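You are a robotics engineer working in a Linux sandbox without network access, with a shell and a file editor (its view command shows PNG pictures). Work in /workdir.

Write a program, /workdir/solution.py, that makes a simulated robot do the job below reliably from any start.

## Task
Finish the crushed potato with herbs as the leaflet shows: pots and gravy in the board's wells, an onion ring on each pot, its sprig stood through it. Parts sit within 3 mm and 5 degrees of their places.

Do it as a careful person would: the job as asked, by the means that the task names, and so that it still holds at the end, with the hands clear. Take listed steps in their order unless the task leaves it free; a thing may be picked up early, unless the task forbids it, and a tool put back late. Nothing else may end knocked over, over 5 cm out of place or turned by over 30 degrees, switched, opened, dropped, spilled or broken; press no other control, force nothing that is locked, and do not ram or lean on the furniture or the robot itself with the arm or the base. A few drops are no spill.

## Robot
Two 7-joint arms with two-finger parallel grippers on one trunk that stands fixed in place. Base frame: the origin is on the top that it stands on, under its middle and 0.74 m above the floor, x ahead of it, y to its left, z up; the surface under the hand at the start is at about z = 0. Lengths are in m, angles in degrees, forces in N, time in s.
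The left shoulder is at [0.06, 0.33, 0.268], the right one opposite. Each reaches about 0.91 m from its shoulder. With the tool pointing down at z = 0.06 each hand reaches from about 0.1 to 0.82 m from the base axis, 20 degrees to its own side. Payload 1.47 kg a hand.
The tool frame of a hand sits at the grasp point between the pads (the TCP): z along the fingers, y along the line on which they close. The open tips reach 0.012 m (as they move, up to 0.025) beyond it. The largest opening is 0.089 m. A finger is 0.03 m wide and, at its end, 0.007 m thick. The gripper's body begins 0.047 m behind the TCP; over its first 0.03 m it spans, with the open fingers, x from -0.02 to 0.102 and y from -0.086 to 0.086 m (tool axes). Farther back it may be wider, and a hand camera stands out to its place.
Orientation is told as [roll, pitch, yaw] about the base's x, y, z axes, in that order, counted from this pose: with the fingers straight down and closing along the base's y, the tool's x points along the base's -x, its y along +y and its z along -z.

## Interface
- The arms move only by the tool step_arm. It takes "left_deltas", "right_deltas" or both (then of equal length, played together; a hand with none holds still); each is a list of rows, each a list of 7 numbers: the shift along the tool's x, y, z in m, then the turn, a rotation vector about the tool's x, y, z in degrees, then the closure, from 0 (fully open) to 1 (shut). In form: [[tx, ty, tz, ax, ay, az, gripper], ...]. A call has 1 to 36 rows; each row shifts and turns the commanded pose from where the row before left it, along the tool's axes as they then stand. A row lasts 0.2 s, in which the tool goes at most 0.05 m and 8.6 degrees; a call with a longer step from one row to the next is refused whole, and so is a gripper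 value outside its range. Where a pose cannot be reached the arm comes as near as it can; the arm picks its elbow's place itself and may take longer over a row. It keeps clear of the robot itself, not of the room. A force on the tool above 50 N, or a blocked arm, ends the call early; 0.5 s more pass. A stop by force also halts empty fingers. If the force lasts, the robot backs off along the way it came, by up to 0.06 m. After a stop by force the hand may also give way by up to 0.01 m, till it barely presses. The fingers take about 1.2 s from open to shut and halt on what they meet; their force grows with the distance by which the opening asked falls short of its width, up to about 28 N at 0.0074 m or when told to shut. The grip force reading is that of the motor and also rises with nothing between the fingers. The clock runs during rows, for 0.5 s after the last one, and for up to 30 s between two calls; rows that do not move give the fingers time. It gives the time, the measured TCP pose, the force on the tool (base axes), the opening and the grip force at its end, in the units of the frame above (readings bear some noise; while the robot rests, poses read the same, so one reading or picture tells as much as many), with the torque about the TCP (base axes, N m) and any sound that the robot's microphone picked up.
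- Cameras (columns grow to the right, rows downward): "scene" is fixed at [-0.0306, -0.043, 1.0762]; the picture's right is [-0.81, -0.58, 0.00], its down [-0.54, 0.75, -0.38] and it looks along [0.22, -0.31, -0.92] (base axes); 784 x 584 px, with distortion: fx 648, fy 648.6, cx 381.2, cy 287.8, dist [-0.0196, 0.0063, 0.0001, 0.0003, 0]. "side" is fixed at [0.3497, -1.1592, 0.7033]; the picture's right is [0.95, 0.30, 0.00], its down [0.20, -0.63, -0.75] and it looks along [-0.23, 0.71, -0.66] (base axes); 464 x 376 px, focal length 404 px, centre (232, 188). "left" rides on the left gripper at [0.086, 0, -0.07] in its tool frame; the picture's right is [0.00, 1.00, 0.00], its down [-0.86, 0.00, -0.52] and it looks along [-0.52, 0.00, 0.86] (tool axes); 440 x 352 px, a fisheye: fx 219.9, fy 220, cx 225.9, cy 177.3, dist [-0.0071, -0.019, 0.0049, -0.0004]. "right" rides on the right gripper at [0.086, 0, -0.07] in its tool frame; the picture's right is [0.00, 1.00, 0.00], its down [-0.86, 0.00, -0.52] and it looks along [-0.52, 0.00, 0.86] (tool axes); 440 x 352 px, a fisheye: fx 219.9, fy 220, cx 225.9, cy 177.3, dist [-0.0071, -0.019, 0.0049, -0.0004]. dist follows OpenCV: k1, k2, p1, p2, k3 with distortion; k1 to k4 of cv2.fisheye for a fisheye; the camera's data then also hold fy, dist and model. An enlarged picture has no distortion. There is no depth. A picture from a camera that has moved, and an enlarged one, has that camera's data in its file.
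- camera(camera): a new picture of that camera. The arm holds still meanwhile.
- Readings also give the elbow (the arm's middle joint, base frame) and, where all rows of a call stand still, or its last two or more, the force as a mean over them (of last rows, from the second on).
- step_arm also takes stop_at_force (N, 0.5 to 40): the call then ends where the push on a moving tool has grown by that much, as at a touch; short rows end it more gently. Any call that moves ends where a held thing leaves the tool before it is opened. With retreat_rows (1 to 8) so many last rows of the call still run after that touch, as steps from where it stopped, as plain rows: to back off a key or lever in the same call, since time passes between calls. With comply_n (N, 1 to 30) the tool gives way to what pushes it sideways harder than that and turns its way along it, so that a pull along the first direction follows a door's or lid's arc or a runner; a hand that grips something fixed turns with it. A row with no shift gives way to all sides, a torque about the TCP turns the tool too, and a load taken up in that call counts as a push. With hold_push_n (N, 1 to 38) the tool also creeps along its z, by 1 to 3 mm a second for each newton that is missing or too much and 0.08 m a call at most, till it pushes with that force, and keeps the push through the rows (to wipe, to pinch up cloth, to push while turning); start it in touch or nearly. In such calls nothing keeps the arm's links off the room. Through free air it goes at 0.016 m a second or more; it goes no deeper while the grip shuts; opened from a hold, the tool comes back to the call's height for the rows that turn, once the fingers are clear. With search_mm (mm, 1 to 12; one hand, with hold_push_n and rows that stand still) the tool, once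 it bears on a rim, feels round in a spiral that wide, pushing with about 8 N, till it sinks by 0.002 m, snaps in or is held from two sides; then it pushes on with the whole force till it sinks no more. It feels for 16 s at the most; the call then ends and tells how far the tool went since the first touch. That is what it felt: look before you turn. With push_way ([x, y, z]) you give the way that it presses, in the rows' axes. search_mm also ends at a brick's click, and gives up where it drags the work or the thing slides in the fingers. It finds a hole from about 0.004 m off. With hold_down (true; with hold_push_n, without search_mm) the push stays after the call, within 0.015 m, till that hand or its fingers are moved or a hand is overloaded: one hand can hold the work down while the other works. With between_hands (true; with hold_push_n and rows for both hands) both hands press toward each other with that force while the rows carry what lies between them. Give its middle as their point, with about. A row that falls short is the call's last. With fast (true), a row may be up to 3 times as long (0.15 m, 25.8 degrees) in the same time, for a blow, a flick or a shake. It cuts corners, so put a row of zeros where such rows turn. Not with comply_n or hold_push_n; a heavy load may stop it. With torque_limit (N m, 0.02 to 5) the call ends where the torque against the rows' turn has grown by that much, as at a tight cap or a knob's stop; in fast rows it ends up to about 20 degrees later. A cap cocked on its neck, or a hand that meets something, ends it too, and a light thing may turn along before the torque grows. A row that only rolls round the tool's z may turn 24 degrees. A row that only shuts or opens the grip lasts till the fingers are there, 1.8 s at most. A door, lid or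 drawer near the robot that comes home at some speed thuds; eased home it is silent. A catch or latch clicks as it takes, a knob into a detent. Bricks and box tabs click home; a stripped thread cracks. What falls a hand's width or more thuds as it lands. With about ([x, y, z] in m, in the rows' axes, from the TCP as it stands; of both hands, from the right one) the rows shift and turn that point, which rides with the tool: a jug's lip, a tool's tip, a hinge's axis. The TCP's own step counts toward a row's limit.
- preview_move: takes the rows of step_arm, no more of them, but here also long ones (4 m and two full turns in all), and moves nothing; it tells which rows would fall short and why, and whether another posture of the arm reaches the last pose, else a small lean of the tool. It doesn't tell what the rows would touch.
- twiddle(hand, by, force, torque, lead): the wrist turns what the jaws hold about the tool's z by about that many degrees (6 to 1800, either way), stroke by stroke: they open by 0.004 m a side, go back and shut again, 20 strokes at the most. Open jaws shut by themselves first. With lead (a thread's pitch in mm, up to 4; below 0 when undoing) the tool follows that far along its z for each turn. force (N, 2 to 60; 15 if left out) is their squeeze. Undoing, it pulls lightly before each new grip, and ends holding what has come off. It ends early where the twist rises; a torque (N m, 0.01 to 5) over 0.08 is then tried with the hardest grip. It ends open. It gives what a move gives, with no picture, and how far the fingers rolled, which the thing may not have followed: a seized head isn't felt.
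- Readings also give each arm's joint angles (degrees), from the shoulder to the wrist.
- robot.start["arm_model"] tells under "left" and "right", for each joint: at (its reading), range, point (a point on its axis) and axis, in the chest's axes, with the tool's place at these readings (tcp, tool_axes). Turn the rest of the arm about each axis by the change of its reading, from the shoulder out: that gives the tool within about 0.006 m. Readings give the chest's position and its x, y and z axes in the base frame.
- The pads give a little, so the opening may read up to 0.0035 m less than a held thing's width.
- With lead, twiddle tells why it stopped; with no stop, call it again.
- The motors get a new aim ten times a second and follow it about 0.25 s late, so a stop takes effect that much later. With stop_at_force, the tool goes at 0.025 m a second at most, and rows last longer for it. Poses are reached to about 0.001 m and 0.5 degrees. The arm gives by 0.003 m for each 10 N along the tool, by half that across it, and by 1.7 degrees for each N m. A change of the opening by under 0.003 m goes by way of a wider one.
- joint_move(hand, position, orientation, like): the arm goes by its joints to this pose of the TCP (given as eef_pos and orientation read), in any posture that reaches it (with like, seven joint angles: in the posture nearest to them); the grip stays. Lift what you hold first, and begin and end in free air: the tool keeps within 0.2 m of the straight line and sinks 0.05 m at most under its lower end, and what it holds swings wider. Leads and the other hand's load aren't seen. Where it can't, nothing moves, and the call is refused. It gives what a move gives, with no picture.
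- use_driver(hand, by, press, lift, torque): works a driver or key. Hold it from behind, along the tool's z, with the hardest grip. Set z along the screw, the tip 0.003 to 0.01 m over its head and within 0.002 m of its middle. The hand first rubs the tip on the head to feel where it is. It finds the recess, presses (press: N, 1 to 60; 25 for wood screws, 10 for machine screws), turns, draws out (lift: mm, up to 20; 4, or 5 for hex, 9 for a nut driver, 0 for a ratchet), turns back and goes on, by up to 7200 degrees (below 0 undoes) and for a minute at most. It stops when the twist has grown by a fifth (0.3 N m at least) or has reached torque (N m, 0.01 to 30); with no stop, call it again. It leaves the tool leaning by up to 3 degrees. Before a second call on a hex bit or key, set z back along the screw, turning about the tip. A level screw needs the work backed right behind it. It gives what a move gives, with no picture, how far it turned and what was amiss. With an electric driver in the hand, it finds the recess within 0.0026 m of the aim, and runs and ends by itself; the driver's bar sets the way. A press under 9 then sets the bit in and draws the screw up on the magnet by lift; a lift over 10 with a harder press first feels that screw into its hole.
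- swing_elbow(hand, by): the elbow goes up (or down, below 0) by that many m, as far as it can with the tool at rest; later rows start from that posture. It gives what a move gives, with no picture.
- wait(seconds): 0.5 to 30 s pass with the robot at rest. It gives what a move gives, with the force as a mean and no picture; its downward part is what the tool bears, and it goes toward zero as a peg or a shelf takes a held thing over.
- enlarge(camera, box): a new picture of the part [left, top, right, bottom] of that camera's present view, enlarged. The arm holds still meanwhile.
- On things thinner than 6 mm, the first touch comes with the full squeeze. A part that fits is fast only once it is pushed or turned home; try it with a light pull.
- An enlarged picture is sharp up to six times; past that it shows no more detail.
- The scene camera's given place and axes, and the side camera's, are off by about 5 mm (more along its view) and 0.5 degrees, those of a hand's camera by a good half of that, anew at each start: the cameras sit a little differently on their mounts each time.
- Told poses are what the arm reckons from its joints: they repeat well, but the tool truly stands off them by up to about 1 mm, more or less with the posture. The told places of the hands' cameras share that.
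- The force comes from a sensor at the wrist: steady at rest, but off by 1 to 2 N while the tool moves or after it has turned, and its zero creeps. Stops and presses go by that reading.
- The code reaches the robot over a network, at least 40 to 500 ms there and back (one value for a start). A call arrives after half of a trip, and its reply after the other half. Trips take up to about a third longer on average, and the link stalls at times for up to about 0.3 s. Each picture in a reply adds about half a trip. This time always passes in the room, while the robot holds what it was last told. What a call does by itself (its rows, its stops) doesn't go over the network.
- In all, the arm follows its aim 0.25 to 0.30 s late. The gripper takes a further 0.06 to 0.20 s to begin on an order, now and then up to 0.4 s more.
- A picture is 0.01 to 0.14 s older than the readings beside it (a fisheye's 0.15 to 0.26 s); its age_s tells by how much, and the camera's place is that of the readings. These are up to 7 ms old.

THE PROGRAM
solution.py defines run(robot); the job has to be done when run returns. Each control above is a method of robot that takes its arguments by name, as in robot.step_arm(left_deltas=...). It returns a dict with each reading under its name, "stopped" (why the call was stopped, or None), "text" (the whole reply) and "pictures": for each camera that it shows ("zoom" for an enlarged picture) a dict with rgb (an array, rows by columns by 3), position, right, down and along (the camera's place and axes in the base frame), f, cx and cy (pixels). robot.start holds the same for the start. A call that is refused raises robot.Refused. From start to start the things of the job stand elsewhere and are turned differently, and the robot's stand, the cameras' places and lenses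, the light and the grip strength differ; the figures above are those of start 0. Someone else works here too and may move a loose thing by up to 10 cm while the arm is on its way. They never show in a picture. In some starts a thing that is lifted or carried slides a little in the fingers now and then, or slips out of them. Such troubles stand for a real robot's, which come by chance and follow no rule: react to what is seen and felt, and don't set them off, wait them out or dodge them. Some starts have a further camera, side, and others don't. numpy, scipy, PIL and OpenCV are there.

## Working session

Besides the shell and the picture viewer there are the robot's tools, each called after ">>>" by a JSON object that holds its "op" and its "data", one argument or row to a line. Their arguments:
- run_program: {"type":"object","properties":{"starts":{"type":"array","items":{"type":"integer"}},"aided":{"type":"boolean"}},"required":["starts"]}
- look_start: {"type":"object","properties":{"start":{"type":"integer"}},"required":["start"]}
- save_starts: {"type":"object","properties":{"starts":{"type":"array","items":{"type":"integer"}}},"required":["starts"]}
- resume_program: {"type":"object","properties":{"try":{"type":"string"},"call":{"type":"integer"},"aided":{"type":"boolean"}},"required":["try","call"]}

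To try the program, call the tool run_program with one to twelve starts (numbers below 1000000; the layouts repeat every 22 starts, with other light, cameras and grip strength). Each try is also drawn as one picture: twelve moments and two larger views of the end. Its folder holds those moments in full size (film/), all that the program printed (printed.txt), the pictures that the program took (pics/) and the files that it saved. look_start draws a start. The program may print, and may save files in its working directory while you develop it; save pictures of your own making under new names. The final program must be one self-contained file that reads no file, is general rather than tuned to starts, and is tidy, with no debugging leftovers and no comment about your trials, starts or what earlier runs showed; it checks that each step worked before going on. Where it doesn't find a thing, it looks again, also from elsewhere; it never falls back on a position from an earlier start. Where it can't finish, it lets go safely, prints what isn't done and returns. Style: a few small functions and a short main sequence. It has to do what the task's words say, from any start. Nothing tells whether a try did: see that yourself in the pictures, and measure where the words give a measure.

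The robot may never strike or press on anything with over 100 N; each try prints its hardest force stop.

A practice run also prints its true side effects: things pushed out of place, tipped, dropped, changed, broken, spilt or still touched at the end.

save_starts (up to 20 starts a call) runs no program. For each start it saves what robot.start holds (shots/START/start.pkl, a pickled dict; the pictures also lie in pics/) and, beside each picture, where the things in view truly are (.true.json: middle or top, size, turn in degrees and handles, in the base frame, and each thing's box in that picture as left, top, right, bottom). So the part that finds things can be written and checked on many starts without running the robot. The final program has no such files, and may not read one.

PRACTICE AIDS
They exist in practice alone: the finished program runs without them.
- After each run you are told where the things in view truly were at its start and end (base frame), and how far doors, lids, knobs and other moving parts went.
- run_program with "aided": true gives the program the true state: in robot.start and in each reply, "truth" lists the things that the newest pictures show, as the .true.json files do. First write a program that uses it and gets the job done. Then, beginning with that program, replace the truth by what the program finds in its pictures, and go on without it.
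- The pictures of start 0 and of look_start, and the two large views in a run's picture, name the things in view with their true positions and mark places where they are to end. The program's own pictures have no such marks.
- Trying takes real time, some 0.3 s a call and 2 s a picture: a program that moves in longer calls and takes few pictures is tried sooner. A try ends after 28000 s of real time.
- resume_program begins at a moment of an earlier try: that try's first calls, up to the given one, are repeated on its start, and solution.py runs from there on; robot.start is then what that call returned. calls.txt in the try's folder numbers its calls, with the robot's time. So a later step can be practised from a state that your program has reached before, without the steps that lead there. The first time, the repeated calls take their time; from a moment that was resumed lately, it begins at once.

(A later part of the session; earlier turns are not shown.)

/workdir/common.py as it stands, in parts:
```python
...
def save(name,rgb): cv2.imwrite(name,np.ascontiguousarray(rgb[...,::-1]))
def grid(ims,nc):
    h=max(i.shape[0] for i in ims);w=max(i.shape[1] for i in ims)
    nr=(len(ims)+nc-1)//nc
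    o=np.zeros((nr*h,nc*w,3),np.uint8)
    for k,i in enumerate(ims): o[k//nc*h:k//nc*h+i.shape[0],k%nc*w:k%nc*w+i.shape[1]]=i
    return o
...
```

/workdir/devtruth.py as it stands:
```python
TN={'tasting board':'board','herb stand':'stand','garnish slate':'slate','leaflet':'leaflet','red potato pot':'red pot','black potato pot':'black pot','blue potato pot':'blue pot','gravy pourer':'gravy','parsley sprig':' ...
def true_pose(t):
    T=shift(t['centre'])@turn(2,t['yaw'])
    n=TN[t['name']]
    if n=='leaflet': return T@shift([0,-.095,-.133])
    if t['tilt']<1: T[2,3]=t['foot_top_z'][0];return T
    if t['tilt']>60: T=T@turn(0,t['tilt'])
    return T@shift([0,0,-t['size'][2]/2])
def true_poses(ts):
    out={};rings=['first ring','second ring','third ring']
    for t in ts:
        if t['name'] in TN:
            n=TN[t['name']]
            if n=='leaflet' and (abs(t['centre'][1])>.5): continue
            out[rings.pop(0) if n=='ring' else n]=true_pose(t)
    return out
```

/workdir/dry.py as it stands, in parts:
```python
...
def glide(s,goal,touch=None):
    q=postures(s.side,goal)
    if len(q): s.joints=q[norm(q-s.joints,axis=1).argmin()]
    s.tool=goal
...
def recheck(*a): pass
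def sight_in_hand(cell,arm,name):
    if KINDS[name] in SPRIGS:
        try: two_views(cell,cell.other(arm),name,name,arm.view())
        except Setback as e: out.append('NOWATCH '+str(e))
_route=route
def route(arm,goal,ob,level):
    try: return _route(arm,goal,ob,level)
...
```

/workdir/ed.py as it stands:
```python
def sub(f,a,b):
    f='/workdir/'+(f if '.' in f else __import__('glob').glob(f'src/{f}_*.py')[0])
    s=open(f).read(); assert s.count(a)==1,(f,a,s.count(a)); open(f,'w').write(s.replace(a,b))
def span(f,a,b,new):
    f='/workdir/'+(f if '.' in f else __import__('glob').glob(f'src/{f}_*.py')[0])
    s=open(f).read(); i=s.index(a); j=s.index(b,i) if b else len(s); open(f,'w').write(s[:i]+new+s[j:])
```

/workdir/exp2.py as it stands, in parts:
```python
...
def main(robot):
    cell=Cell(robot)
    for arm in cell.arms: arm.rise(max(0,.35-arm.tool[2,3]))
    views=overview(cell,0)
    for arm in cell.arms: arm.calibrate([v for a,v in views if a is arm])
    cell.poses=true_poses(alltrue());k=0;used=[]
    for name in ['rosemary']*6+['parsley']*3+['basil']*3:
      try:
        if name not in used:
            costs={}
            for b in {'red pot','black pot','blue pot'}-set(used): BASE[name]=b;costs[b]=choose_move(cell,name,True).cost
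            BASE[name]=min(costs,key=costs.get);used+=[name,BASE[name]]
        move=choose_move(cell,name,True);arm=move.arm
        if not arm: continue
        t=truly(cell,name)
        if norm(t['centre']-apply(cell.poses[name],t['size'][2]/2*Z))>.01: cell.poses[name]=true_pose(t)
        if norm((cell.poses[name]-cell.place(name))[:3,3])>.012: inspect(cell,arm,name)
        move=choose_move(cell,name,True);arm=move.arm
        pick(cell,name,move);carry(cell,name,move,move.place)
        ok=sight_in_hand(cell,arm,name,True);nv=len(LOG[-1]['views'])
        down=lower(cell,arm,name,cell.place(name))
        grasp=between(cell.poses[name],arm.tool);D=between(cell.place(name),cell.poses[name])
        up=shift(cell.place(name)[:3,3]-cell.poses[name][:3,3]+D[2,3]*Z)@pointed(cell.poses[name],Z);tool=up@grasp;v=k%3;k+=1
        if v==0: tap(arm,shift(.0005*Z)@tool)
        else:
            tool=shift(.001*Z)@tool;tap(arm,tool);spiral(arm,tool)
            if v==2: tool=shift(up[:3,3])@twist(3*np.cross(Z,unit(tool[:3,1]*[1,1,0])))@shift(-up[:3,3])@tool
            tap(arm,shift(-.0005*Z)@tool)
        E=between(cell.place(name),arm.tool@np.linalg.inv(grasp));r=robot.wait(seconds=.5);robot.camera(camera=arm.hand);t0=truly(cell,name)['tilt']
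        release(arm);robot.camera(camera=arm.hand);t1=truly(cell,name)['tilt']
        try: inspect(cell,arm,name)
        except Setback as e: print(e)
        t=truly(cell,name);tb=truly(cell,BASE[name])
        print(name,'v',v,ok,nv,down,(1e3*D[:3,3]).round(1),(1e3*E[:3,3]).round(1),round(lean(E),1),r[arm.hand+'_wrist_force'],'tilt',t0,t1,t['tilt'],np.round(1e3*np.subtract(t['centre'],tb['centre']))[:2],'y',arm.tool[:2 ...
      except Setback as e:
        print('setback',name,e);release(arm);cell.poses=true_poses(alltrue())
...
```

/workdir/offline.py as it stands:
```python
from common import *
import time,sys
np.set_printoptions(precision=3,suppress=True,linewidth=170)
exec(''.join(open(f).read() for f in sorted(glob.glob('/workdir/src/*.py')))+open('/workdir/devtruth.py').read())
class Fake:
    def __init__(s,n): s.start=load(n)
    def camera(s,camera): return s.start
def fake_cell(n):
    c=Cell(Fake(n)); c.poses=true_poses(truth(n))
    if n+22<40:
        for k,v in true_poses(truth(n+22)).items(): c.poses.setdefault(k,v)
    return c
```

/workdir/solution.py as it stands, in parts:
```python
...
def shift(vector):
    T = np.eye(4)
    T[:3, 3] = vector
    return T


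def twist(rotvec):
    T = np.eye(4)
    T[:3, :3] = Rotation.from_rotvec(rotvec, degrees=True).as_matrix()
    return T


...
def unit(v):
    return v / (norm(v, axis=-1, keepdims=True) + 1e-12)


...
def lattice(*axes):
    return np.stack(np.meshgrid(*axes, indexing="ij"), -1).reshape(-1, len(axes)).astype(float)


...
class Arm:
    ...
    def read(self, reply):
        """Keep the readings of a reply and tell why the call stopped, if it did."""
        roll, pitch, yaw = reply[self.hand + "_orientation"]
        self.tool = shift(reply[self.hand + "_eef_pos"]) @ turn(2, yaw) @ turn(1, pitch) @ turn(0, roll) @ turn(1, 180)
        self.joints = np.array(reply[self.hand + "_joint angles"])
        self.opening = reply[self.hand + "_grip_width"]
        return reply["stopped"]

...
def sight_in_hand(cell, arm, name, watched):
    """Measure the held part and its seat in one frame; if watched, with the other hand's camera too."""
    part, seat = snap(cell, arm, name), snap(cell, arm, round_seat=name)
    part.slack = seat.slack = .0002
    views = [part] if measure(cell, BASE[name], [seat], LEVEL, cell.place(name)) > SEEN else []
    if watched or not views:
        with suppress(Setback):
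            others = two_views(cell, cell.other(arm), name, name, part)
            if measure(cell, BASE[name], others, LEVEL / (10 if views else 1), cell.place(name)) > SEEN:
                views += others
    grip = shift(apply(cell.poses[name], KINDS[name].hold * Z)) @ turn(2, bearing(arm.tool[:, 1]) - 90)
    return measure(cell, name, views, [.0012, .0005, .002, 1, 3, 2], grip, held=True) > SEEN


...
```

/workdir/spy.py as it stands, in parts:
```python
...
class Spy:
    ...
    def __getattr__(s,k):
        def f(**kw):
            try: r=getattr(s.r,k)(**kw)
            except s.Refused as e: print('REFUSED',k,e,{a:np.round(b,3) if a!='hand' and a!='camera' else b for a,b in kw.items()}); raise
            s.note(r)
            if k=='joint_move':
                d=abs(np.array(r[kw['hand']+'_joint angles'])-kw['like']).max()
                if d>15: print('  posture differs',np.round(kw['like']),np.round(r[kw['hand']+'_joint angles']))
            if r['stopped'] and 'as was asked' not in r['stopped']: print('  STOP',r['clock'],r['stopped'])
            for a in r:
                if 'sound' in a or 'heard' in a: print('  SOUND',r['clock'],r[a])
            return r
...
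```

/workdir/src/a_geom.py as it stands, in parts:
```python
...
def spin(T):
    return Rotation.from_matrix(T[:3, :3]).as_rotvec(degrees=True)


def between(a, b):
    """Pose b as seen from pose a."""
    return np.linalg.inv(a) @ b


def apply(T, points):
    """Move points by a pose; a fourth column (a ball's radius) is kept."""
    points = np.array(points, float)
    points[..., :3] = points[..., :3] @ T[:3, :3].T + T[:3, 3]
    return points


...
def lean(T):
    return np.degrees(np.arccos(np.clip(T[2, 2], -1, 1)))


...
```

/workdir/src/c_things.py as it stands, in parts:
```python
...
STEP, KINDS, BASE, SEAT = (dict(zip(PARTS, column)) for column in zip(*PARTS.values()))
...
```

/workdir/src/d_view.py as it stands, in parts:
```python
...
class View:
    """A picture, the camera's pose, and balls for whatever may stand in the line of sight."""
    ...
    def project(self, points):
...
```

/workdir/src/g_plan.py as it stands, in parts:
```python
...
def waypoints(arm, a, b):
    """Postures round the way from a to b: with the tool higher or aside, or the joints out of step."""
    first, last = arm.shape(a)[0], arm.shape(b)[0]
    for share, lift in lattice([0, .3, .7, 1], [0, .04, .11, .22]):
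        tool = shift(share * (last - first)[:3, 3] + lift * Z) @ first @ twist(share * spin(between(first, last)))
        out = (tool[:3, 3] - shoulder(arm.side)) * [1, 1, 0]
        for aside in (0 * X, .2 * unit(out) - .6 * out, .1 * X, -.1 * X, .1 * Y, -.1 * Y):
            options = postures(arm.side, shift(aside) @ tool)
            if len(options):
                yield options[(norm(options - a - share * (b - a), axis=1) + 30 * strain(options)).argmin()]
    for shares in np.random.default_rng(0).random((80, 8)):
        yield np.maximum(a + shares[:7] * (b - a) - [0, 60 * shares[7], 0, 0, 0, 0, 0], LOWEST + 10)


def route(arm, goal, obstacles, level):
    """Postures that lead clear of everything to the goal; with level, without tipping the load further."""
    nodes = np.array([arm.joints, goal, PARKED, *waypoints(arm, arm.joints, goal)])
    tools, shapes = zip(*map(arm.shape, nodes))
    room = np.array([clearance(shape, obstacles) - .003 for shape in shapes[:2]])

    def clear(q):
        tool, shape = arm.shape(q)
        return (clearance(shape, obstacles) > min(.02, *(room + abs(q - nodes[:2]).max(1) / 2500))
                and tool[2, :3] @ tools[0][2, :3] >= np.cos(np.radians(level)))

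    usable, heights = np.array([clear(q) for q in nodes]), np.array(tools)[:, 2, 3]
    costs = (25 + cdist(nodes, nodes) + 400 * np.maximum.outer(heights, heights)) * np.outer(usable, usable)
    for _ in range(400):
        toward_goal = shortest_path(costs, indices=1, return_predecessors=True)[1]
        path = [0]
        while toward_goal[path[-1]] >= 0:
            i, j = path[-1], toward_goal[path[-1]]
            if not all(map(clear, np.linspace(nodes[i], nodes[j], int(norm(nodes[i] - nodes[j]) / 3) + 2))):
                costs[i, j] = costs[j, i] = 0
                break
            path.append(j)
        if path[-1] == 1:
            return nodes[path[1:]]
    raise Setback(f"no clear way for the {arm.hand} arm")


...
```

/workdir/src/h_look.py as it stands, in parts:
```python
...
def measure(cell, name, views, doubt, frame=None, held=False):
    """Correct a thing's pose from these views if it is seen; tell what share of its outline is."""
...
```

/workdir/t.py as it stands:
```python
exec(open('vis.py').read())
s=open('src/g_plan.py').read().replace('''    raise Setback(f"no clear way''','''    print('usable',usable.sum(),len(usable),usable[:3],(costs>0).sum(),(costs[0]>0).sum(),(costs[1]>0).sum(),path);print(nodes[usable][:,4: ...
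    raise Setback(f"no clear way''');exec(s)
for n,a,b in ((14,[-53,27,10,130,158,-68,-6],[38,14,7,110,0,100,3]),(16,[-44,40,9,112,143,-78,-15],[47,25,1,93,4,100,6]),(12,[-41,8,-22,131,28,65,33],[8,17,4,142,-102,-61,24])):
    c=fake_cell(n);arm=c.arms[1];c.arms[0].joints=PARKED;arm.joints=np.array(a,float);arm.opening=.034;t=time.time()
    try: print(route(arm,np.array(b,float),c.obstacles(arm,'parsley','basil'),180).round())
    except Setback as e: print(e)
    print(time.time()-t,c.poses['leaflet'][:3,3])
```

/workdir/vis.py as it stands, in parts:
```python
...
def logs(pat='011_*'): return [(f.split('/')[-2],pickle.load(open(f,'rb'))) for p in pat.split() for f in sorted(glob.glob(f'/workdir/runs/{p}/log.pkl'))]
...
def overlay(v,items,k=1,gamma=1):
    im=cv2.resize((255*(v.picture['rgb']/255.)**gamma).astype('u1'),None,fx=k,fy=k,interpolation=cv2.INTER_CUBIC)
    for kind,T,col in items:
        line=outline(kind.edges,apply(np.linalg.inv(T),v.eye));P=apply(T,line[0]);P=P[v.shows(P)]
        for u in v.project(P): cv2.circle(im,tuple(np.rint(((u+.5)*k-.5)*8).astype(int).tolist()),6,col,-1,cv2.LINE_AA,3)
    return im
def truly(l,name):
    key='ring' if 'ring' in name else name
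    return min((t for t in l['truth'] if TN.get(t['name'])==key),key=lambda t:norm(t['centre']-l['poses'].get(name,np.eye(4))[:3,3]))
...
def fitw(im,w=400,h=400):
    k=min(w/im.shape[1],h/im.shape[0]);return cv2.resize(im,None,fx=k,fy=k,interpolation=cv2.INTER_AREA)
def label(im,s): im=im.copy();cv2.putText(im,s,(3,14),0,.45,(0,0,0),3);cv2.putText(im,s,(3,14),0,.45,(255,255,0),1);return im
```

```bash
cd /workdir && python - <<'E'
from ed import *
sub('g','''with the tool higher or aside, or the joints out of step."""
''','''the tool higher or aside, the arm drawn up, or the joints out of step."""
''')
sub('g','''    for shares in np.random''','''    for share, back, bend in lattice([0, .5, 1], [-15, -45], [130, 100]):
        for end in (a, b):
            yield np.r_[a[0] + share * (b - a)[0], back, 0, bend, end[4:]]
    for shares in np.random''')
sub('g','''                costs[i, j] = costs[j, i] = 0
''','''                costs[i, j] = costs[j, i] = 0
                costs[[i, j]] *= 1.06
''')
sub('g','for _ in range(400):','for _ in range(600):')
sub('h','[.0012, .0005, .002, 1, 3, 2]','[.0012, .0005, .002, 2, 3, 2]')
E
python - <<'E'
s=open('/workdir/src/g_plan.py').read()
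s=s.replace("                costs[[i, j]] *= 1.06\n","                costs[[k for k in (i, j) if k > 1]] *= 1.1\n")
open('/workdir/src/g_plan.py','w').write(s)
s=open('/workdir/dry.py').read()
s=s.replace("def sight_in_hand(cell,arm,name):","def sight_in_hand(cell,arm,name,w=0):").replace("'NOWATCH '+str(e))\n","'NOWATCH '+str(e))\n    return True\n")
open('/workdir/dry.py','w').write(s)
E
OMP_NUM_THREADS=1 python t.py | cut -c1-300
(OMP_NUM_THREADS=1 nohup python dry.py 12 14 16 18 0 17 19 20 21 15 11 > p1.txt 2>&1 &) ; (OMP_NUM_THREADS=1 nohup python dry.py 1 2 3 4 5 6 7 8 9 10 13 > p2.txt 2>&1 &)
python - <<'E'
from ed import *
span('exp2.py',"        if v==0: tap","        E=between",'''        way=unit(tool[:3,1]*[1,1,0]);rim=up[:3,3]+.02*Z
        def pose(push,ang,z): return shift(rim+push*way+z*Z)@twist(ang*np.cross(Z,way))@shift(-rim)@tool
        push,ang=[(.0022,2.3),(.0022,1.2),(0,0)][v]
        arm.glide(pose(0,ang,.008));arm.glide(pose(push,ang,.002))
        st=arm.glide(pose(push,ang,-.0025),touch=2.5)
''')
sub('exp2.py',"['rosemary']*6+['parsley']*3+['basil']*3","['rosemary']*3+['parsley']*3+['basil']*3")
sub('exp2.py',"ok,nv,down,","ok,bool(st),")
sub('exp2.py',";k=0;",";k=int(1e4*robot.start['left_eef_pos'][0]);")
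sub('spy.py',"d=abs(np.array(r[kw['hand']+'_joint angles'])-kw['like']).max()","d=np.array(r[kw['hand']+'_joint angles'])-kw['like'];d=abs(np.r_[d[0]+d[2],d[1],d[3:]] if abs(kw['like'][1])<6 else d).max()")
E
cat src/*.py devtruth.py spy.py exp2.py > solution.py; python -c "import solution"
```

```text
[[ 38. -15.   0. 130. 158. -68.  -6.]
 [ 38.  14.   7. 110.   0. 100.   3.]]
1.9588029384613037 [ 0.508 -0.238  0.   ]
[[   9.  -18.   -6.  147.   -1.   91. -135.]
 [  47.   25.    1.   93.    4.  100.    6.]]
2.3195924758911133 [ 0.505 -0.101  0.   ]
[[ -35.  -26.   -4.  140.  -89.   -8.   33.]
 [   8.   17.    4.  142. -102.  -61.   24.]]
3.265185832977295 [ 0.455 -0.268  0.   ]
```

>>> {"op": "run_program", "data": {
  "starts": [7,17,21,3,11],
  "aided": true
}}

```text
start 7: the program ran to its end; ended at 570 s after 340 calls; force stops 0; side effects: none; picture: runs/018_start7/film.png
truly, at the start (base frame, m): tasting board middle [0.282, 0.17, 0.015], turned -90.0 degrees; red potato pot middle [0.195, 0.596, 0.023], turned -69.0 degrees; onion ring middle [0.171, 0.106, 0.006], turned -96.0 degrees; parsley sprig middle [0.381, -0.303, 0.017], turned -124.0 degrees; black potato pot middle [0.44, 0.363, 0.023], turned -153.0 degrees; onion ring middle [0.132, 0.016, 0.006], turned 177.0 degrees; purple basil sprig middle [0.415, -0.055, 0.016], turned -131.0 degrees; blue potato pot middle [0.153, 0.197, 0.023], turned -74.0 degrees; onion ring middle [0.135, -0.238, 0.011], turned -38.0 degrees; rosemary sprig middle [0.346, -0.084, 0.058], turned -87.0 degrees; gravy pourer middle [0.243, 0.484, 0.03], turned 98.0 degrees; leaflet middle [0.599, 0.134, 0.133], turned -92.0 degrees; herb stand middle [0.348, -0.141, 0.014], turned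 -87.0 degrees
truly, at the end (base frame, m): tasting board middle [0.282, 0.17, 0.015], turned -90.0 degrees; red potato pot middle [0.196, 0.596, 0.023], turned -69.0 degrees; onion ring middle [0.171, 0.106, 0.006], turned -96.0 degrees; parsley sprig middle [0.198, 0.599, 0.061], turned -65.0 degrees; black potato pot middle [0.436, 0.359, 0.023], turned -152.0 degrees; onion ring middle [0.132, 0.016, 0.006], turned 177.0 degrees; purple basil sprig middle [0.154, 0.195, 0.063], turned -88.0 degrees; blue potato pot middle [0.152, 0.196, 0.023], turned -74.0 degrees; onion ring middle [0.135, -0.238, 0.011], turned -38.0 degrees; rosemary sprig middle [0.44, 0.362, 0.071], turned -24.0 degrees; gravy pourer middle [0.243, 0.484, 0.03], turned 98.0 degrees; sea salt box middle [0.127, -0.635, 0.009], turned -84.0 degrees; garnish slate middle [0.21, -0.173, 0.003], turned -118.0 degrees; gravy stock box middle [0.227, -0.625, 0.009], turned -84.0 degrees; herb stand middle [0.343, -0.144, 0.014], turned -85.0 degrees; herb rub tin middle [0.327, -0.63, 0.009], turned -90.0 degrees
sley v 0 True True [ 0.4 -0.4  1. ] [1.1 1.2 0.8] 2.1 [-0.2, -0.4, 0.4] tilt 3 7 7 [2. 3.] y [ 1.  -0.2] seen 2.9
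setback basil the fingers met something on the way down
basil v 1 True True [0.1 0.2 0.9] [ 1.9 -0.3  1. ] 1.4 [0.2, 0.0, 0.3] tilt 1 5 5 [4. 0.] y [-1.   0.2] seen 2.1
basil v 2 True True [-0.3  0.4  1.5] [0.6 0.7 1.7] 0.1 [-0.1, 0.4, 0.4] tilt 3 3 3 [ 2. -1.] y [-1.   0.2] seen 1.4

start 17: the program ran to its end; ended at 766 s after 392 calls; force stops 0; side effects: none; picture: runs/018_start17/film.png
truly, at the start (base frame, m): tasting board middle [0.215, 0.038, 0.015], turned -88.0 degrees; red potato pot middle [0.42, 0.361, 0.023], turned 16.0 degrees; onion ring middle [0.408, -0.336, 0.006], turned 130.0 degrees; parsley sprig middle [0.274, -0.479, 0.017], turned 13.0 degrees; black potato pot middle [0.359, 0.018, 0.023], turned 68.0 degrees; onion ring middle [0.207, -0.458, 0.006], turned -76.0 degrees; purple basil sprig middle [0.208, -0.216, 0.022], turned -140.0 degrees; blue potato pot middle [0.362, 0.208, 0.023], turned -152.0 degrees; onion ring middle [0.069, -0.195, 0.006], turned -12.0 degrees; rosemary sprig middle [0.307, -0.215, 0.058], turned -94.0 degrees; gravy pourer middle [0.17, 0.311, 0.03], turned 113.0 degrees; herb stand middle [0.302, -0.272, 0.014], turned -94.0 degrees; leaflet middle [0.533, -0.027, 0.133], turned -94.0 degrees; garnish slate middle [0.204, -0.281, 0.003], turned -86.0 degrees
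truly, at the end (base frame, m): tasting board middle [0.215, 0.038, 0.015], turned -88.0 degrees; red potato pot middle [0.417, 0.359, 0.023], turned 16.0 degrees; onion ring middle [0.408, -0.336, 0.006], turned 130.0 degrees; parsley sprig middle [0.364, 0.205, 0.061], turned 178.0 degrees; black potato pot middle [0.36, 0.014, 0.023], turned 68.0 degrees; onion ring middle [0.207, -0.458, 0.006], turned -76.0 degrees; purple basil sprig middle [0.364, 0.016, 0.063], turned 171.0 degrees; blue potato pot middle [0.362, 0.207, 0.023], turned -152.0 degrees; onion ring middle [0.069, -0.195, 0.006], turned -12.0 degrees; rosemary sprig middle [0.42, 0.355, 0.071], turned -31.0 degrees; gravy pourer middle [0.17, 0.311, 0.03], turned 113.0 degrees; leaflet middle [0.533, -0.027, 0.133], turned -94.0 degrees; herb stand middle [0.302, -0.272, 0.014], turned -95.0 degrees; garnish slate middle [0.204, -0.281, 0.003], turned -86.0 degrees; skewer stand middle [0.352, 0.88, 0.032], turned -90.0 degrees
] tilt 5 6 6 [ 2. -2.] y [-0.9 -0.5] seen 2.3
basil v 1 True True [0.8 0.3 1. ] [ 0.1 -2.1  1. ] 1.3 [-0.1, -0.3, 0.3] tilt 1 7 7 [1. 4.] y [ 0.9 -0.5] seen 2.8
basil v 2 True True [-0.2 -0.5 -0.1] [-0.3 -0.2 -0.1] 0.4 [-0.2, 0.1, 0.2] tilt 2 7 7 [-2.  4.] y [-1.  -0.2] seen 2.6
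basil v 0 True True [-0.9  1.   1.2] [-0.4 -1.9  1.1] 2.3 [-0.2, -0.3, -0.2] tilt 4 7 7 [4. 2.] y [ 0.9 -0.5] seen 2.7

start 21: the program ran to its end; ended at 665 s after 381 calls; force stops 0; side effects: none; picture: runs/018_start21/film.png
truly, at the start (base frame, m): tasting board middle [0.305, 0.208, 0.015], turned 87.0 degrees; red potato pot middle [0.177, 0.46, 0.023], turned 110.0 degrees; onion ring middle [0.156, 0.204, 0.006], turned -60.0 degrees; parsley sprig middle [0.09, 0.094, 0.017], turned -125.0 degrees; black potato pot middle [0.147, 0.58, 0.023], turned -36.0 degrees; onion ring middle [0.14, -0.133, 0.01], turned 23.0 degrees; purple basil sprig middle [0.426, 0.153, 0.016], turned -4.0 degrees; blue potato pot middle [0.442, 0.553, 0.023], turned 4.0 degrees; onion ring middle [0.241, -0.302, 0.006], turned -129.0 degrees; rosemary sprig middle [0.347, -0.027, 0.058], turned -82.0 degrees; gravy pourer middle [0.348, 0.47, 0.03], turned 102.0 degrees; herb stand middle [0.354, -0.084, 0.014], turned -82.0 degrees; leaflet middle [0.599, 0.175, 0.133], turned -97.0 degrees; garnish slate middle [0.192, -0.135, 0.003], turned -68.0 degrees
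truly, at the end (base frame, m): tasting board middle [0.305, 0.208, 0.015], turned 87.0 degrees; red potato pot middle [0.177, 0.456, 0.023], turned 110.0 degrees; onion ring middle [0.156, 0.204, 0.006], turned -60.0 degrees; parsley sprig middle [0.181, 0.455, 0.061], turned -85.0 degrees; black potato pot middle [0.148, 0.577, 0.023], turned -36.0 degrees; onion ring middle [0.14, -0.133, 0.01], turned 23.0 degrees; purple basil sprig middle [0.151, 0.579, 0.063], turned -81.0 degrees; blue potato pot middle [0.442, 0.553, 0.023], turned 5.0 degrees; onion ring middle [0.241, -0.302, 0.006], turned -129.0 degrees; rosemary sprig middle [0.443, 0.55, 0.072], turned 19.0 degrees; gravy pourer middle [0.348, 0.47, 0.03], turned 102.0 degrees; sea salt box middle [0.127, -0.635, 0.009], turned -84.0 degrees; gravy stock box middle [0.227, -0.625, 0.009], turned -84.0 degrees; post sleeve middle [0.402, 0.948, 0.101], turned -90.0 degrees; herb rub tin middle [0.327, -0.63, 0.009], turned -90.0 degrees
en 2.6
basil v 1 True True [ 0.3 -0.1 -0.3] [ 1.4 -0.5 -0.2] 1.0 [0.2, -0.1, 0.6] tilt 2 5 5 [1. 2.] y [1.  0.2] seen 2.0
it is not where it was
basil v 2 True True [1.  0.9 0.8] [ 0.1 -0.4  1. ] 0.2 [-0.2, -0.2, 0.5] tilt 2 7 7 [1. 3.] y [ 1.  -0.2] seen 1.6
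it is not where it was
basil v 0 True True [ 0.3 -0.   0.9] [ 2.2 -0.3  0.9] 2.0 [0.5, 0.1, 0.4] tilt 5 7 7 [3. 2.] y [ 1.  -0.2] seen 1.3

start 3: the program ran to its end; ended at 737 s after 397 calls; force stops 0; side effects: none; picture: runs/018_start3/film.png
truly, at the start (base frame, m): tasting board middle [0.257, 0.05, 0.015], turned -88.0 degrees; red potato pot middle [0.21, 0.385, 0.023], turned 19.0 degrees; onion ring middle [0.168, -0.311, 0.011], turned -63.0 degrees; parsley sprig middle [0.461, -0.103, 0.017], turned -176.0 degrees; black potato pot middle [0.403, 0.166, 0.023], turned -97.0 degrees; onion ring middle [0.389, -0.033, 0.006], turned 86.0 degrees; purple basil sprig middle [0.116, -0.183, 0.016], turned -149.0 degrees; blue potato pot middle [0.408, 0.041, 0.023], turned 63.0 degrees; onion ring middle [0.451, -0.404, 0.006], turned 166.0 degrees; rosemary sprig middle [0.358, -0.193, 0.058], turned -90.0 degrees; gravy pourer middle [0.302, 0.368, 0.03], turned -47.0 degrees; leaflet middle [0.577, 0.17, 0.133], turned -88.0 degrees; herb stand middle [0.357, -0.25, 0.014], turned -90.0 degrees; garnish slate middle [0.225, -0.258, 0.003], turned -105.0 degrees
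truly, at the end (base frame, m): tasting board middle [0.257, 0.05, 0.015], turned -88.0 degrees; red potato pot middle [0.209, 0.383, 0.023], turned 19.0 degrees; onion ring middle [0.168, -0.311, 0.011], turned -63.0 degrees; parsley sprig middle [0.213, 0.382, 0.061], turned -85.0 degrees; black potato pot middle [0.402, 0.165, 0.023], turned -97.0 degrees; onion ring middle [0.389, -0.033, 0.006], turned 86.0 degrees; purple basil sprig middle [0.404, 0.164, 0.063], turned 125.0 degrees; blue potato pot middle [0.406, 0.037, 0.023], turned 62.0 degrees; onion ring middle [0.451, -0.404, 0.006], turned 166.0 degrees; rosemary sprig middle [0.41, 0.04, 0.071], turned -56.0 degrees; gravy pourer middle [0.302, 0.368, 0.03], turned -47.0 degrees; leaflet middle [0.577, 0.17, 0.133], turned -88.0 degrees; sea salt box middle [0.127, -0.735, 0.009], turned -84.0 degrees; gravy stock box middle [0.227, -0.725, 0.009], turned -84.0 degrees; herb rub tin middle [0.327, -0.73, 0.009], turned -90.0 degrees
.5] tilt 1 7 7 [ 4. -1.] y [ 1.  -0.2] seen 2.4
basil v 0 True True [0.5 0.2 0.5] [0.7 1.5 0.4] 2.5 [0.1, -0.4, 0.5] tilt 3 4 4 [ 0. -3.] y [-0.6 -0.8] seen 1.6
basil v 1 True True [-0.6  0.4  1. ] [ 1.8 -0.4  1. ] 1.4 [0.7, -0.2, 0.2] tilt 2 7 7 [ 4. -2.] y [ 0.3 -0.9] seen 2.7
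basil v 2 True True [ 0.1 -0.9  1.1] [-0.1  0.1  1. ] 0.2 [-0.1, 0.1, 0.3] tilt 3 2 2 [ 2. -1.] y [ 0.3 -0.9] seen 1.7

start 11: the program ran to its end; ended at 723 s after 392 calls; force stops 0; side effects: none; picture: runs/018_start11/film.png
truly, at the start (base frame, m): tasting board middle [0.282, 0.17, 0.015], turned -90.0 degrees; red potato pot middle [0.295, 0.421, 0.023], turned -40.0 degrees; onion ring middle [0.395, -0.331, 0.006], turned 61.0 degrees; parsley sprig middle [0.407, 0.031, 0.017], turned 151.0 degrees; black potato pot middle [0.165, 0.286, 0.023], turned -1.0 degrees; onion ring middle [0.108, -0.113, 0.006], turned -170.0 degrees; purple basil sprig middle [0.504, -0.132, 0.016], turned 24.0 degrees; blue potato pot middle [0.111, 0.204, 0.023], turned 57.0 degrees; onion ring middle [0.245, -0.185, 0.012], turned 91.0 degrees; rosemary sprig middle [0.36, -0.12, 0.058], turned -98.0 degrees; gravy pourer middle [0.401, 0.3, 0.03], turned 99.0 degrees; leaflet middle [0.591, 0.227, 0.133], turned -80.0 degrees; herb stand middle [0.352, -0.176, 0.014], turned -97.0 degrees
truly, at the end (base frame, m): tasting board middle [0.282, 0.17, 0.015], turned -90.0 degrees; red potato pot middle [0.294, 0.418, 0.023], turned -40.0 degrees; onion ring middle [0.395, -0.331, 0.006], turned 61.0 degrees; parsley sprig middle [0.11, 0.203, 0.061], turned -170.0 degrees; black potato pot middle [0.164, 0.283, 0.023], turned 0.0 degrees; onion ring middle [0.108, -0.113, 0.006], turned -170.0 degrees; purple basil sprig middle [0.161, 0.283, 0.063], turned -92.0 degrees; blue potato pot middle [0.11, 0.205, 0.023], turned 57.0 degrees; onion ring middle [0.245, -0.185, 0.012], turned 91.0 degrees; rosemary sprig middle [0.299, 0.419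, 0.071], turned -54.0 degrees; gravy pourer middle [0.401, 0.3, 0.03], turned 99.0 degrees; sea salt box middle [0.127, -0.635, 0.009], turned -84.0 degrees; gravy stock box middle [0.227, -0.625, 0.009], turned -84.0 degrees; herb rub tin middle [0.327, -0.63, 0.009], turned -90.0 degrees; leaflet middle [0.591, 0.227, 0.133], turned -80.0 degrees
 0.7] tilt 3 3 3 [ 0. -2.] y [-0.9  0.5] seen 1.9
basil v 1 True True [ 0.2 -0.2  2.1] [ 0.2 -1.8  1.9] 1.1 [0.1, -0.1, 0.6] tilt 1 2 2 [-1. -2.] y [-0.3 -0.9] seen 1.6
basil v 2 True True [ 0.6 -0.3  0.6] [0.5 0.1 0.5] 0.1 [0.1, -0.3, 0.5] tilt 0 7 7 [-3.  3.] y [ 0. -1.] seen 2.6
basil v 0 True True [ 0.  -0.6 -0.1] [-0.2 -1.9 -0.2] 2.1 [0.4, 0.2, 0.8] tilt 4 6 6 [-3.  0.] y [ 0. -1.] seen 2.2
```

```bash
cd /workdir; cat runs/018_*/printed.txt | sed 's/  */ /g' | cut -c1-200 | sort -k3,3 -k1,1; grep -hv '^  ' p1.txt p2.txt
```

```text
 
 
 
 
 
basil v 0 True True [ 0. -0.6 -0.1] [-0.2 -1.9 -0.2] 2.1 [0.4, 0.2, 0.8] tilt 4 6 6 [-3. 0.] y [ 0. -1.] seen 2.2
basil v 0 True True [ 0.3 -0. 0.9] [ 2.2 -0.3 0.9] 2.0 [0.5, 0.1, 0.4] tilt 5 7 7 [3. 2.] y [ 1. -0.2] seen 1.3
basil v 0 True True [-0.9 1. 1.2] [-0.4 -1.9 1.1] 2.3 [-0.2, -0.3, -0.2] tilt 4 7 7 [4. 2.] y [ 0.9 -0.5] seen 2.7
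basil v 0 True True [0.5 0.2 0.5] [0.7 1.5 0.4] 2.5 [0.1, -0.4, 0.5] tilt 3 4 4 [ 0. -3.] y [-0.6 -0.8] seen 1.6
parsley v 0 True True [ 0.4 -0.4 1. ] [1.1 1.2 0.8] 2.1 [-0.2, -0.4, 0.4] tilt 3 7 7 [2. 3.] y [ 1. -0.2] seen 2.9
parsley v 0 True True [-0.2 -0.4 1.2] [-1.4 -0.8 1.4] 2.1 [-0.2, 0.1, 0.3] tilt 3 7 7 [ 4. -1.] y [ 1. -0.2] seen 2.6
parsley v 0 True True [-0.9 -0.5 1. ] [-1.9 0.4 0.7] 2.3 [0.1, 0.6, 0.7] tilt 3 3 3 [ 0. -2.] y [-0.9 0.5] seen 1.9
parsley v 0 True True [0. 0.4 0.7] [1.1 1.2 0.8] 2.5 [-0.1, 0.0, 0.5] tilt 5 6 6 [ 2. -2.] y [-0.9 -0.5] seen 2.3
parsley v 0 True True [0.7 0.7 0.2] [-0. -1.3 0.3] 2.3 [0.2, -0.2, 0.7] tilt 3 3 3 [ 0. -2.] y [-0. -1.] seen 1.6
rosemary v 0 True True [ 0.2 0.5 -0.9] [-0.6 -1.6 -0.9] 2.2 [-0.1, 0.0, 0.3] tilt 3 7 7 [ 3. -4.] y [ 0.6 -0.8] seen 2.5
rosemary v 0 True True [-0.8 -0.6 1.2] [-0.5 -1.4 1.1] 2.1 [0.2, 0.2, 0.2] tilt 2 2 2 [ 2. -1.] y [ 0.6 -0.8] seen 1.7
rosemary v 0 True True [-0.9 -1. 0.3] [ 0.6 -1.3 0.1] 2.3 [0.5, 0.2, 0.2] tilt 3 3 3 [ 1. -3.] y [ 0.6 -0.8] seen 1.9
rosemary v 0 True True [-1.2 0.1 1.3] [1. 1.4 1.2] 2.1 [-0.1, 0.1, 0.5] tilt 5 7 7 [ 4. -2.] y [ 0.6 -0.8] seen 2.6
rosemary v 0 True True [0.7 0.4 1.4] [ 1.2 -1.2 1.4] 2.2 [-0.2, 0.0, 0.4] tilt 2 7 7 [5. 1.] y [ 0.9 -0.5] seen 2.8
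basil v 1 True True [ 0.2 -0.2 2.1] [ 0.2 -1.8 1.9] 1.1 [0.1, -0.1, 0.6] tilt 1 2 2 [-1. -2.] y [-0.3 -0.9] seen 1.6
basil v 1 True True [ 0.3 -0.1 -0.3] [ 1.4 -0.5 -0.2] 1.0 [0.2, -0.1, 0.6] tilt 2 5 5 [1. 2.] y [1. 0.2] seen 2.0
basil v 1 True True [-0.6 0.4 1. ] [ 1.8 -0.4 1. ] 1.4 [0.7, -0.2, 0.2] tilt 2 7 7 [ 4. -2.] y [ 0.3 -0.9] seen 2.7
basil v 1 True True [0.1 0.2 0.9] [ 1.9 -0.3 1. ] 1.4 [0.2, 0.0, 0.3] tilt 1 5 5 [4. 0.] y [-1. 0.2] seen 2.1
basil v 1 True True [0.8 0.3 1. ] [ 0.1 -2.1 1. ] 1.3 [-0.1, -0.3, 0.3] tilt 1 7 7 [1. 4.] y [ 0.9 -0.5] seen 2.8
parsley v 1 True True [ 1.2 -0.1 0.1] [-1.1 1.1 0. ] 1.4 [-0.1, 0.5, 0.6] tilt 1 2 2 [ 1. -2.] y [0.3 0.9] seen 1.7
parsley v 1 True True [-0.3 0.2 0.6] [-1.8 -0.8 0.4] 1.5 [0.2, 0.2, 0.2] tilt 2 2 2 [ 1. -1.] y [ 0.3 -0.9] seen 1.5
parsley v 1 True True [0.4 0.2 2.1] [ 2.1 -1.3 2.2] 1.1 [-0.1, 0.3, 0.5] tilt 1 7 7 [ 0. -4.] y [-0.3 0.9] seen 2.4
parsley v 1 True True [0.9 0.6 1. ] [-0. -1.4 0.9] 1.4 [-0.5, -0.3, 0.5] tilt 2 2 2 [ 0. -1.] y [ 1. -0.2] seen 1.4
rosemary v 1 True True [-0.1 0.5 0.4] [-2.4 -0. 0.1] 1.2 [-0.2, 0.5, 0.0] tilt 1 1 1 [-1. -2.] y [-0.9 -0.5] seen 1.5
rosemary v 1 True True [-0.6 -0.1 1.1] [ 0.1 -1.9 1. ] 1.1 [-0.2, 0.1, 0.5] tilt 1 1 1 [ 1. -2.] y [ 0.6 -0.8] seen 1.4
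rosemary v 1 True True [0.1 0.4 0. ] [ 1.7 -1.6 -0.2] 1.2 [0.0, 0.1, 0.4] tilt 2 2 2 [ 2. -1.] y [ 0.6 -0.8] seen 1.5
rosemary v 1 True True [0.2 1.3 1.7] [0.7 2.4 1.7] 1.0 [0.0, 0.3, 0.3] tilt 1 7 7 [4. 3.] y [-0.6 -0.8] seen 2.6
rosemary v 1 True True [0.5 1.2 1. ] [ 2. -0.6 1.1] 1.1 [-0.3, -0.2, 0.3] tilt 1 7 7 [-3. 3.] y [ 0.9 -0.5] seen 2.7
basil v 2 True True [ 0.1 -0.9 1.1] [-0.1 0.1 1. ] 0.2 [-0.1, 0.1, 0.3] tilt 3 2 2 [ 2. -1.] y [ 0.3 -0.9] seen 1.7
basil v 2 True True [ 0.6 -0.3 0.6] [0.5 0.1 0.5] 0.1 [0.1, -0.3, 0.5] tilt 0 7 7 [-3. 3.] y [ 0. -1.] seen 2.6
basil v 2 True True [-0.2 -0.5 -0.1] [-0.3 -0.2 -0.1] 0.4 [-0.2, 0.1, 0.2] tilt 2 7 7 [-2. 4.] y [-1. -0.2] seen 2.6
basil v 2 True True [-0.3 0.4 1.5] [0.6 0.7 1.7] 0.1 [-0.1, 0.4, 0.4] tilt 3 3 3 [ 2. -1.] y [-1. 0.2] seen 1.4
basil v 2 True True [1. 0.9 0.8] [ 0.1 -0.4 1. ] 0.2 [-0.2, -0.2, 0.5] tilt 2 7 7 [1. 3.] y [ 1. -0.2] seen 1.6
parsley v 2 True True [ 0.1 -0. 1. ] [0. 0.4 0.9] 0.3 [0.3, 0.0, 0.7] tilt 2 6 6 [1. 3.] y [1. 0.2] seen 2.4
parsley v 2 True True [ 0.2 -0.4 0.8] [-0. 0.7 0.8] 0.2 [0.0, 0.1, 0.2] tilt 1 6 6 [4. 0.] y [-0.6 -0.8] seen 2.6
parsley v 2 True True [-0.1 -0.2 0.8] [-0. -0.8 1. ] 0.2 [0.2, 0.5, 0.1] tilt 2 7 7 [ 2. -4.] y [-0.9 0.5] seen 2.8
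parsley v 2 True True [-0.3 -0. 0.8] [0.1 0.8 0.6] 0.2 [0.2, 0.3, 0.5] tilt 1 7 7 [ 4. -1.] y [ 1. -0.2] seen 2.4
parsley v 2 True True [-0.7 0.1 0.8] [ 0. -1. 0.7] 0.3 [0.1, 0.1, 0.5] tilt 1 4 4 [2. 1.] y [ 1. -0.2] seen 2.2
rosemary v 2 True True [-0.2 -0.5 1.6] [-0.3 0. 1.5] 0.3 [0.1, 0.0, 0.4] tilt 1 7 7 [ 3. -3.] y [ 0.9 -0.5] seen 2.5
rosemary v 2 True True [-0.5 -0.5 1. ] [-0.2 -0.4 1. ] 0.2 [0.1, -0.1, 0.3] tilt 1 7 7 [4. 2.] y [-0.6 -0.8] seen 3.1
rosemary v 2 True True [-0.6 0.9 1.2] [-0.2 -0.1 1.4] 0.3 [-0.1, -0.3, 0.3] tilt 0 7 7 [4. 3.] y [ 0.6 -0.8] seen 2.7
rosemary v 2 True True [-1.3 -0.5 1. ] [ 0.7 -0. 1.1] 0.3 [-0.2, -0.3, 0.3] tilt 0 6 6 [-4. -3.] y [ 0.6 -0.8] seen 2.8
rosemary v 2 True True [0. 0.2 1.3] [0.6 0.5 1.6] 0.1 [-0.1, 0.0, 0.0] tilt 1 7 7 [ 5. -1.] y [-0.6 -0.8] seen 2.8
setback parsley it has been moved
it is not where it was
it is not where it was
setback basil the fingers met something on the way down
12 ['parsley 9.9 False'] [137] 146
14 [] [158] 61
16 [] [131] 66
18 [] [141] 64
0 ['parsley 5.2 True'] [140] 98
17 [] [148] 118
19 ['parsley 4.2 False'] [153] 147
20 [] [141] 102
21 [] [159] 95
15 [] [159] 106
11 [] [137] 72
1 ['FAIL red pot no clear way for the left arm', 'parsley 5.1 True'] [137] 66
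2 ['parsley 5.0 True'] [144] 108
3 [] [148] 62
4 ['parsley 7.0 False'] [156] 108
5 ['parsley 5.1 False'] [142] 179
6 ['parsley 5.4 True'] [129] 86
7 [] [141] 114
8 [] [127] 101
9 ['basil 5.4 True'] [125] 96
10 ['second ring 6.0 True'] [130] 96
```

```bash
cd /workdir && cat > t.py <<'E'
exec(open('vis.py').read())
for n,L in logs('018_*'):
    lines=[x.split() for x in open(f'runs/{n}/printed.txt') if ' v ' in x];k=0
    for i,l in enumerate(L):
        if l['tag']=='sight_in_hand' and l['args'][2]:
            name=l['name'];t=truly(l,name);F=l['args'][1];D=between(F,l['after']@between(l['poses'][name],F));x=lines[k];k+=1;j=x.index('tilt')
            h=l['views'][0][0];tool=h['tool']
            print(n[9:],name[:3],'v',x[2],round(l['share'],2),'rot',spin(D)[:2].round(1),'lean',lean(l['after']).round(1),t['tilt'],'then',x[j+1],x[j+2],'op',round(1e3*h['opening'],1),'pitch',round(np.degrees(np.arctan2(tool[2,0],-tool[2,2]))),'tips',(1e3*apply(between(l['after'],tool),[[-.015,0,.0245],[.015,0,.0245]])[:,2]).round())
E
python t.py | sed 's/  */ /g'
```

```text
11 ros v 1 0.96 rot [-0.7 -1.1] lean 1.4 1 then 1 7 op 22.8 pitch -10 tips [69. 65.]
11 ros v 2 0.93 rot [1. 2.4] lean 2.5 2 then 1 7 op 22.8 pitch -10 tips [71. 64.]
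11 ros v 0 0.89 rot [-0.4 -3.2] lean 3.0 3 then 2 7 op 22.0 pitch -10 tips [71. 67.]
11 par v 1 0.89 rot [-0.8 -0.5] lean 1.1 0 then 1 7 op 34.9 pitch 60 tips [41. 67.]
11 par v 2 0.82 rot [-3.4 -1.9] lean 4.2 5 then 2 7 op 35.1 pitch -31 tips [69. 55.]
11 par v 0 0.78 rot [-1.1 -4.9] lean 5.0 7 then 3 3 op 34.9 pitch -30 tips [68. 55.]
11 bas v 1 0.96 rot [0.1 0.2] lean 0.2 0 then 1 2 op 32.8 pitch -45 tips [63. 42.]
11 bas v 2 0.84 rot [0.4 0.5] lean 0.5 1 then 0 7 op 32.1 pitch -40 tips [74. 55.]
11 bas v 0 0.73 rot [-0. 3.1] lean 4.0 7 then 4 6 op 32.1 pitch -39 tips [73. 53.]
17 ros v 1 0.86 rot [-0.4 -0.8] lean 0.8 1 then 1 1 op 22.4 pitch 0 tips [66. 66.]
17 ros v 2 0.94 rot [0.7 0.4] lean 0.8 1 then 1 7 op 22.4 pitch 0 tips [65. 64.]
17 ros v 0 0.77 rot [ 0.4 -5. ] lean 5.1 7 then 3 7 op 22.4 pitch 0 tips [65. 68.]
17 par v 1 0.83 rot [-0.5 -1.2] lean 1.4 0 then 1 2 op 34.8 pitch 60 tips [43. 69.]
17 par v 2 0.71 rot [-1.3 -0. ] lean 1.3 1 then 1 6 op 34.8 pitch 0 tips [52. 52.]
17 par v 0 0.69 rot [ 1.2 -1.7] lean 3.1 6 then 5 6 op 34.8 pitch -1 tips [52. 53.]
17 bas v 1 0.69 rot [-1.1 0.9] lean 1.5 1 then 1 7 op 32.8 pitch 53 tips [41. 64.]
17 bas v 2 0.67 rot [1.2 3.7] lean 3.9 7 then 2 7 op 32.8 pitch 0 tips [54. 52.]
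17 bas v 0 0.86 rot [3.8 0.8] lean 4.2 4 then 4 7 op 33.6 pitch -10 tips [58. 52.]
21 ros v 1 0.97 rot [ 0.4 -0. ] lean 0.4 0 then 2 2 op 22.4 pitch -10 tips [71. 66.]
21 ros v 2 0.95 rot [-0.1 0. ] lean 0.2 1 then 0 6 op 22.7 pitch -10 tips [71. 66.]
21 ros v 0 0.92 rot [0.9 5.2] lean 5.5 6 then 3 3 op 22.7 pitch -10 tips [73. 65.]
21 par v 1 0.81 rot [-0.9 1.2] lean 1.7 1 then 2 2 op 34.7 pitch -37 tips [65. 46.]
21 par v 2 0.9 rot [-0.9 0.1] lean 1.0 1 then 2 6 op 33.6 pitch -20 tips [63. 52.]
21 par v 0 0.88 rot [-0.6 -4.6] lean 4.8 6 then 3 7 op 34.7 pitch -20 tips [62. 54.]
21 bas v 1 0.75 rot [0.3 2.5] lean 2.5 1 then 2 5 op 32.9 pitch -60 tips [69. 42.]
21 bas v 2 0.86 rot [ 0.2 -2.6] lean 2.6 5 then 2 7 op 32.9 pitch -10 tips [57. 53.]
21 bas v 0 0.67 rot [-1.4 -2.4] lean 2.4 6 then 5 7 op 32.9 pitch -10 tips [58. 54.]
3 ros v 0 0.88 rot [-0.5 -0.7] lean 1.0 1 then 2 2 op 22.8 pitch 0 tips [64. 65.]
3 ros v 1 0.87 rot [-0.5 -1.8] lean 2.5 2 then 1 1 op 22.4 pitch -11 tips [71. 67.]
3 ros v 2 0.91 rot [0.2 0.5] lean 0.6 1 then 0 7 op 22.4 pitch 0 tips [64. 64.]
3 par v 0 0.76 rot [-0.5 -1.1] lean 1.2 0 then 3 3 op 33.6 pitch -68 tips [71. 44.]
3 par v 1 0.86 rot [-1.4 1.5] lean 2.0 2 then 2 2 op 33.6 pitch -30 tips [67. 52.]
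3 par v 2 0.83 rot [0.4 0.5] lean 0.7 0 then 1 7 op 34.8 pitch -30 tips [68. 53.]
3 bas v 0 0.67 rot [ 0.2 -1.9] lean 2.0 0 then 3 4 op 32.9 pitch 60 tips [42. 69.]
3 bas v 1 0.93 rot [-1. -0.5] lean 1.3 1 then 2 7 op 32.5 pitch 0 tips [52. 52.]
3 bas v 2 0.8 rot [ 0.9 -3.7] lean 4.1 7 then 3 2 op 31.9 pitch 0 tips [51. 53.]
7 ros v 2 0.78 rot [-0.9 0.5] lean 1.0 1 then 1 7 op 22.5 pitch 0 tips [66. 66.]
7 ros v 0 0.46 rot [ 0.6 -2.4] lean 2.9 6 then 5 7 op 22.5 pitch 0 tips [63. 65.]
7 ros v 1 0.76 rot [-0.9 -5. ] lean 5.5 6 then 1 7 op 21.9 pitch 0 tips [64. 66.]
7 par v 2 0.69 rot [-0. 2.7] lean 2.8 2 then 1 4 op 33.9 pitch -60 tips [68. 41.]
7 par v 0 0.67 rot [-0.8 -0.8] lean 1.1 3 then 3 7 op 34.8 pitch 0 tips [53. 53.]
7 bas v 1 0.73 rot [0.3 0.8] lean 1.0 1 then 1 5 op 32.7 pitch -45 tips [63. 41.]
7 bas v 2 0.6 rot [ 0.1 -2.1] lean 1.9 5 then 3 3 op 32.7 pitch -30 tips [66. 52.]
```

```bash
cd /workdir && cat >> vis.py <<'E'
CELL=fake_cell(0)
def replay(l):
    vs=[]
    for p,pose,screen,slip,slack in l['views']:
        v=View(p,pose.copy(),slack);v.screen=screen;v.slip=slip;vs.append(v)
    CELL.poses=dict(l['poses']);return vs
def crop(v,name,T,size=260,gamma=.7,pad=15):
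    u=v.project(apply(T,np.vstack(KINDS[name].edges)[:,:3]));c=(u.min(0)+u.max(0))/2;h=(u.max(0)-u.min(0)).max()/2+pad;k=3
    im=overlay(v,[(KINDS[name],T,(255,0,0))],k,gamma);return fitw(cv2.getRectSubPix(im,(int(2*h*k),)*2,tuple((c*k).tolist())),size,size)
E
cat > t.py <<'E'
exec(open('vis.py').read())
ims=[]
for n,L in logs('018_*'):
    for i,l in enumerate(L):
        if l['tag']=='sight_in_hand' and l['args'][2]:
            name=l['name'];t=truly(l,name)
            if abs(lean(l['after'])-t['tilt'])>1.9 and len(ims)<18:
                vs=replay(l);q=measure(CELL,name,vs,*l['args']);ims+=[label(crop(v,name,CELL.poses[name],290),f'{n} {i}') for v in vs]
save('v/a.png',grid(ims,6))
E
python t.py
```

```text
(no output)
```

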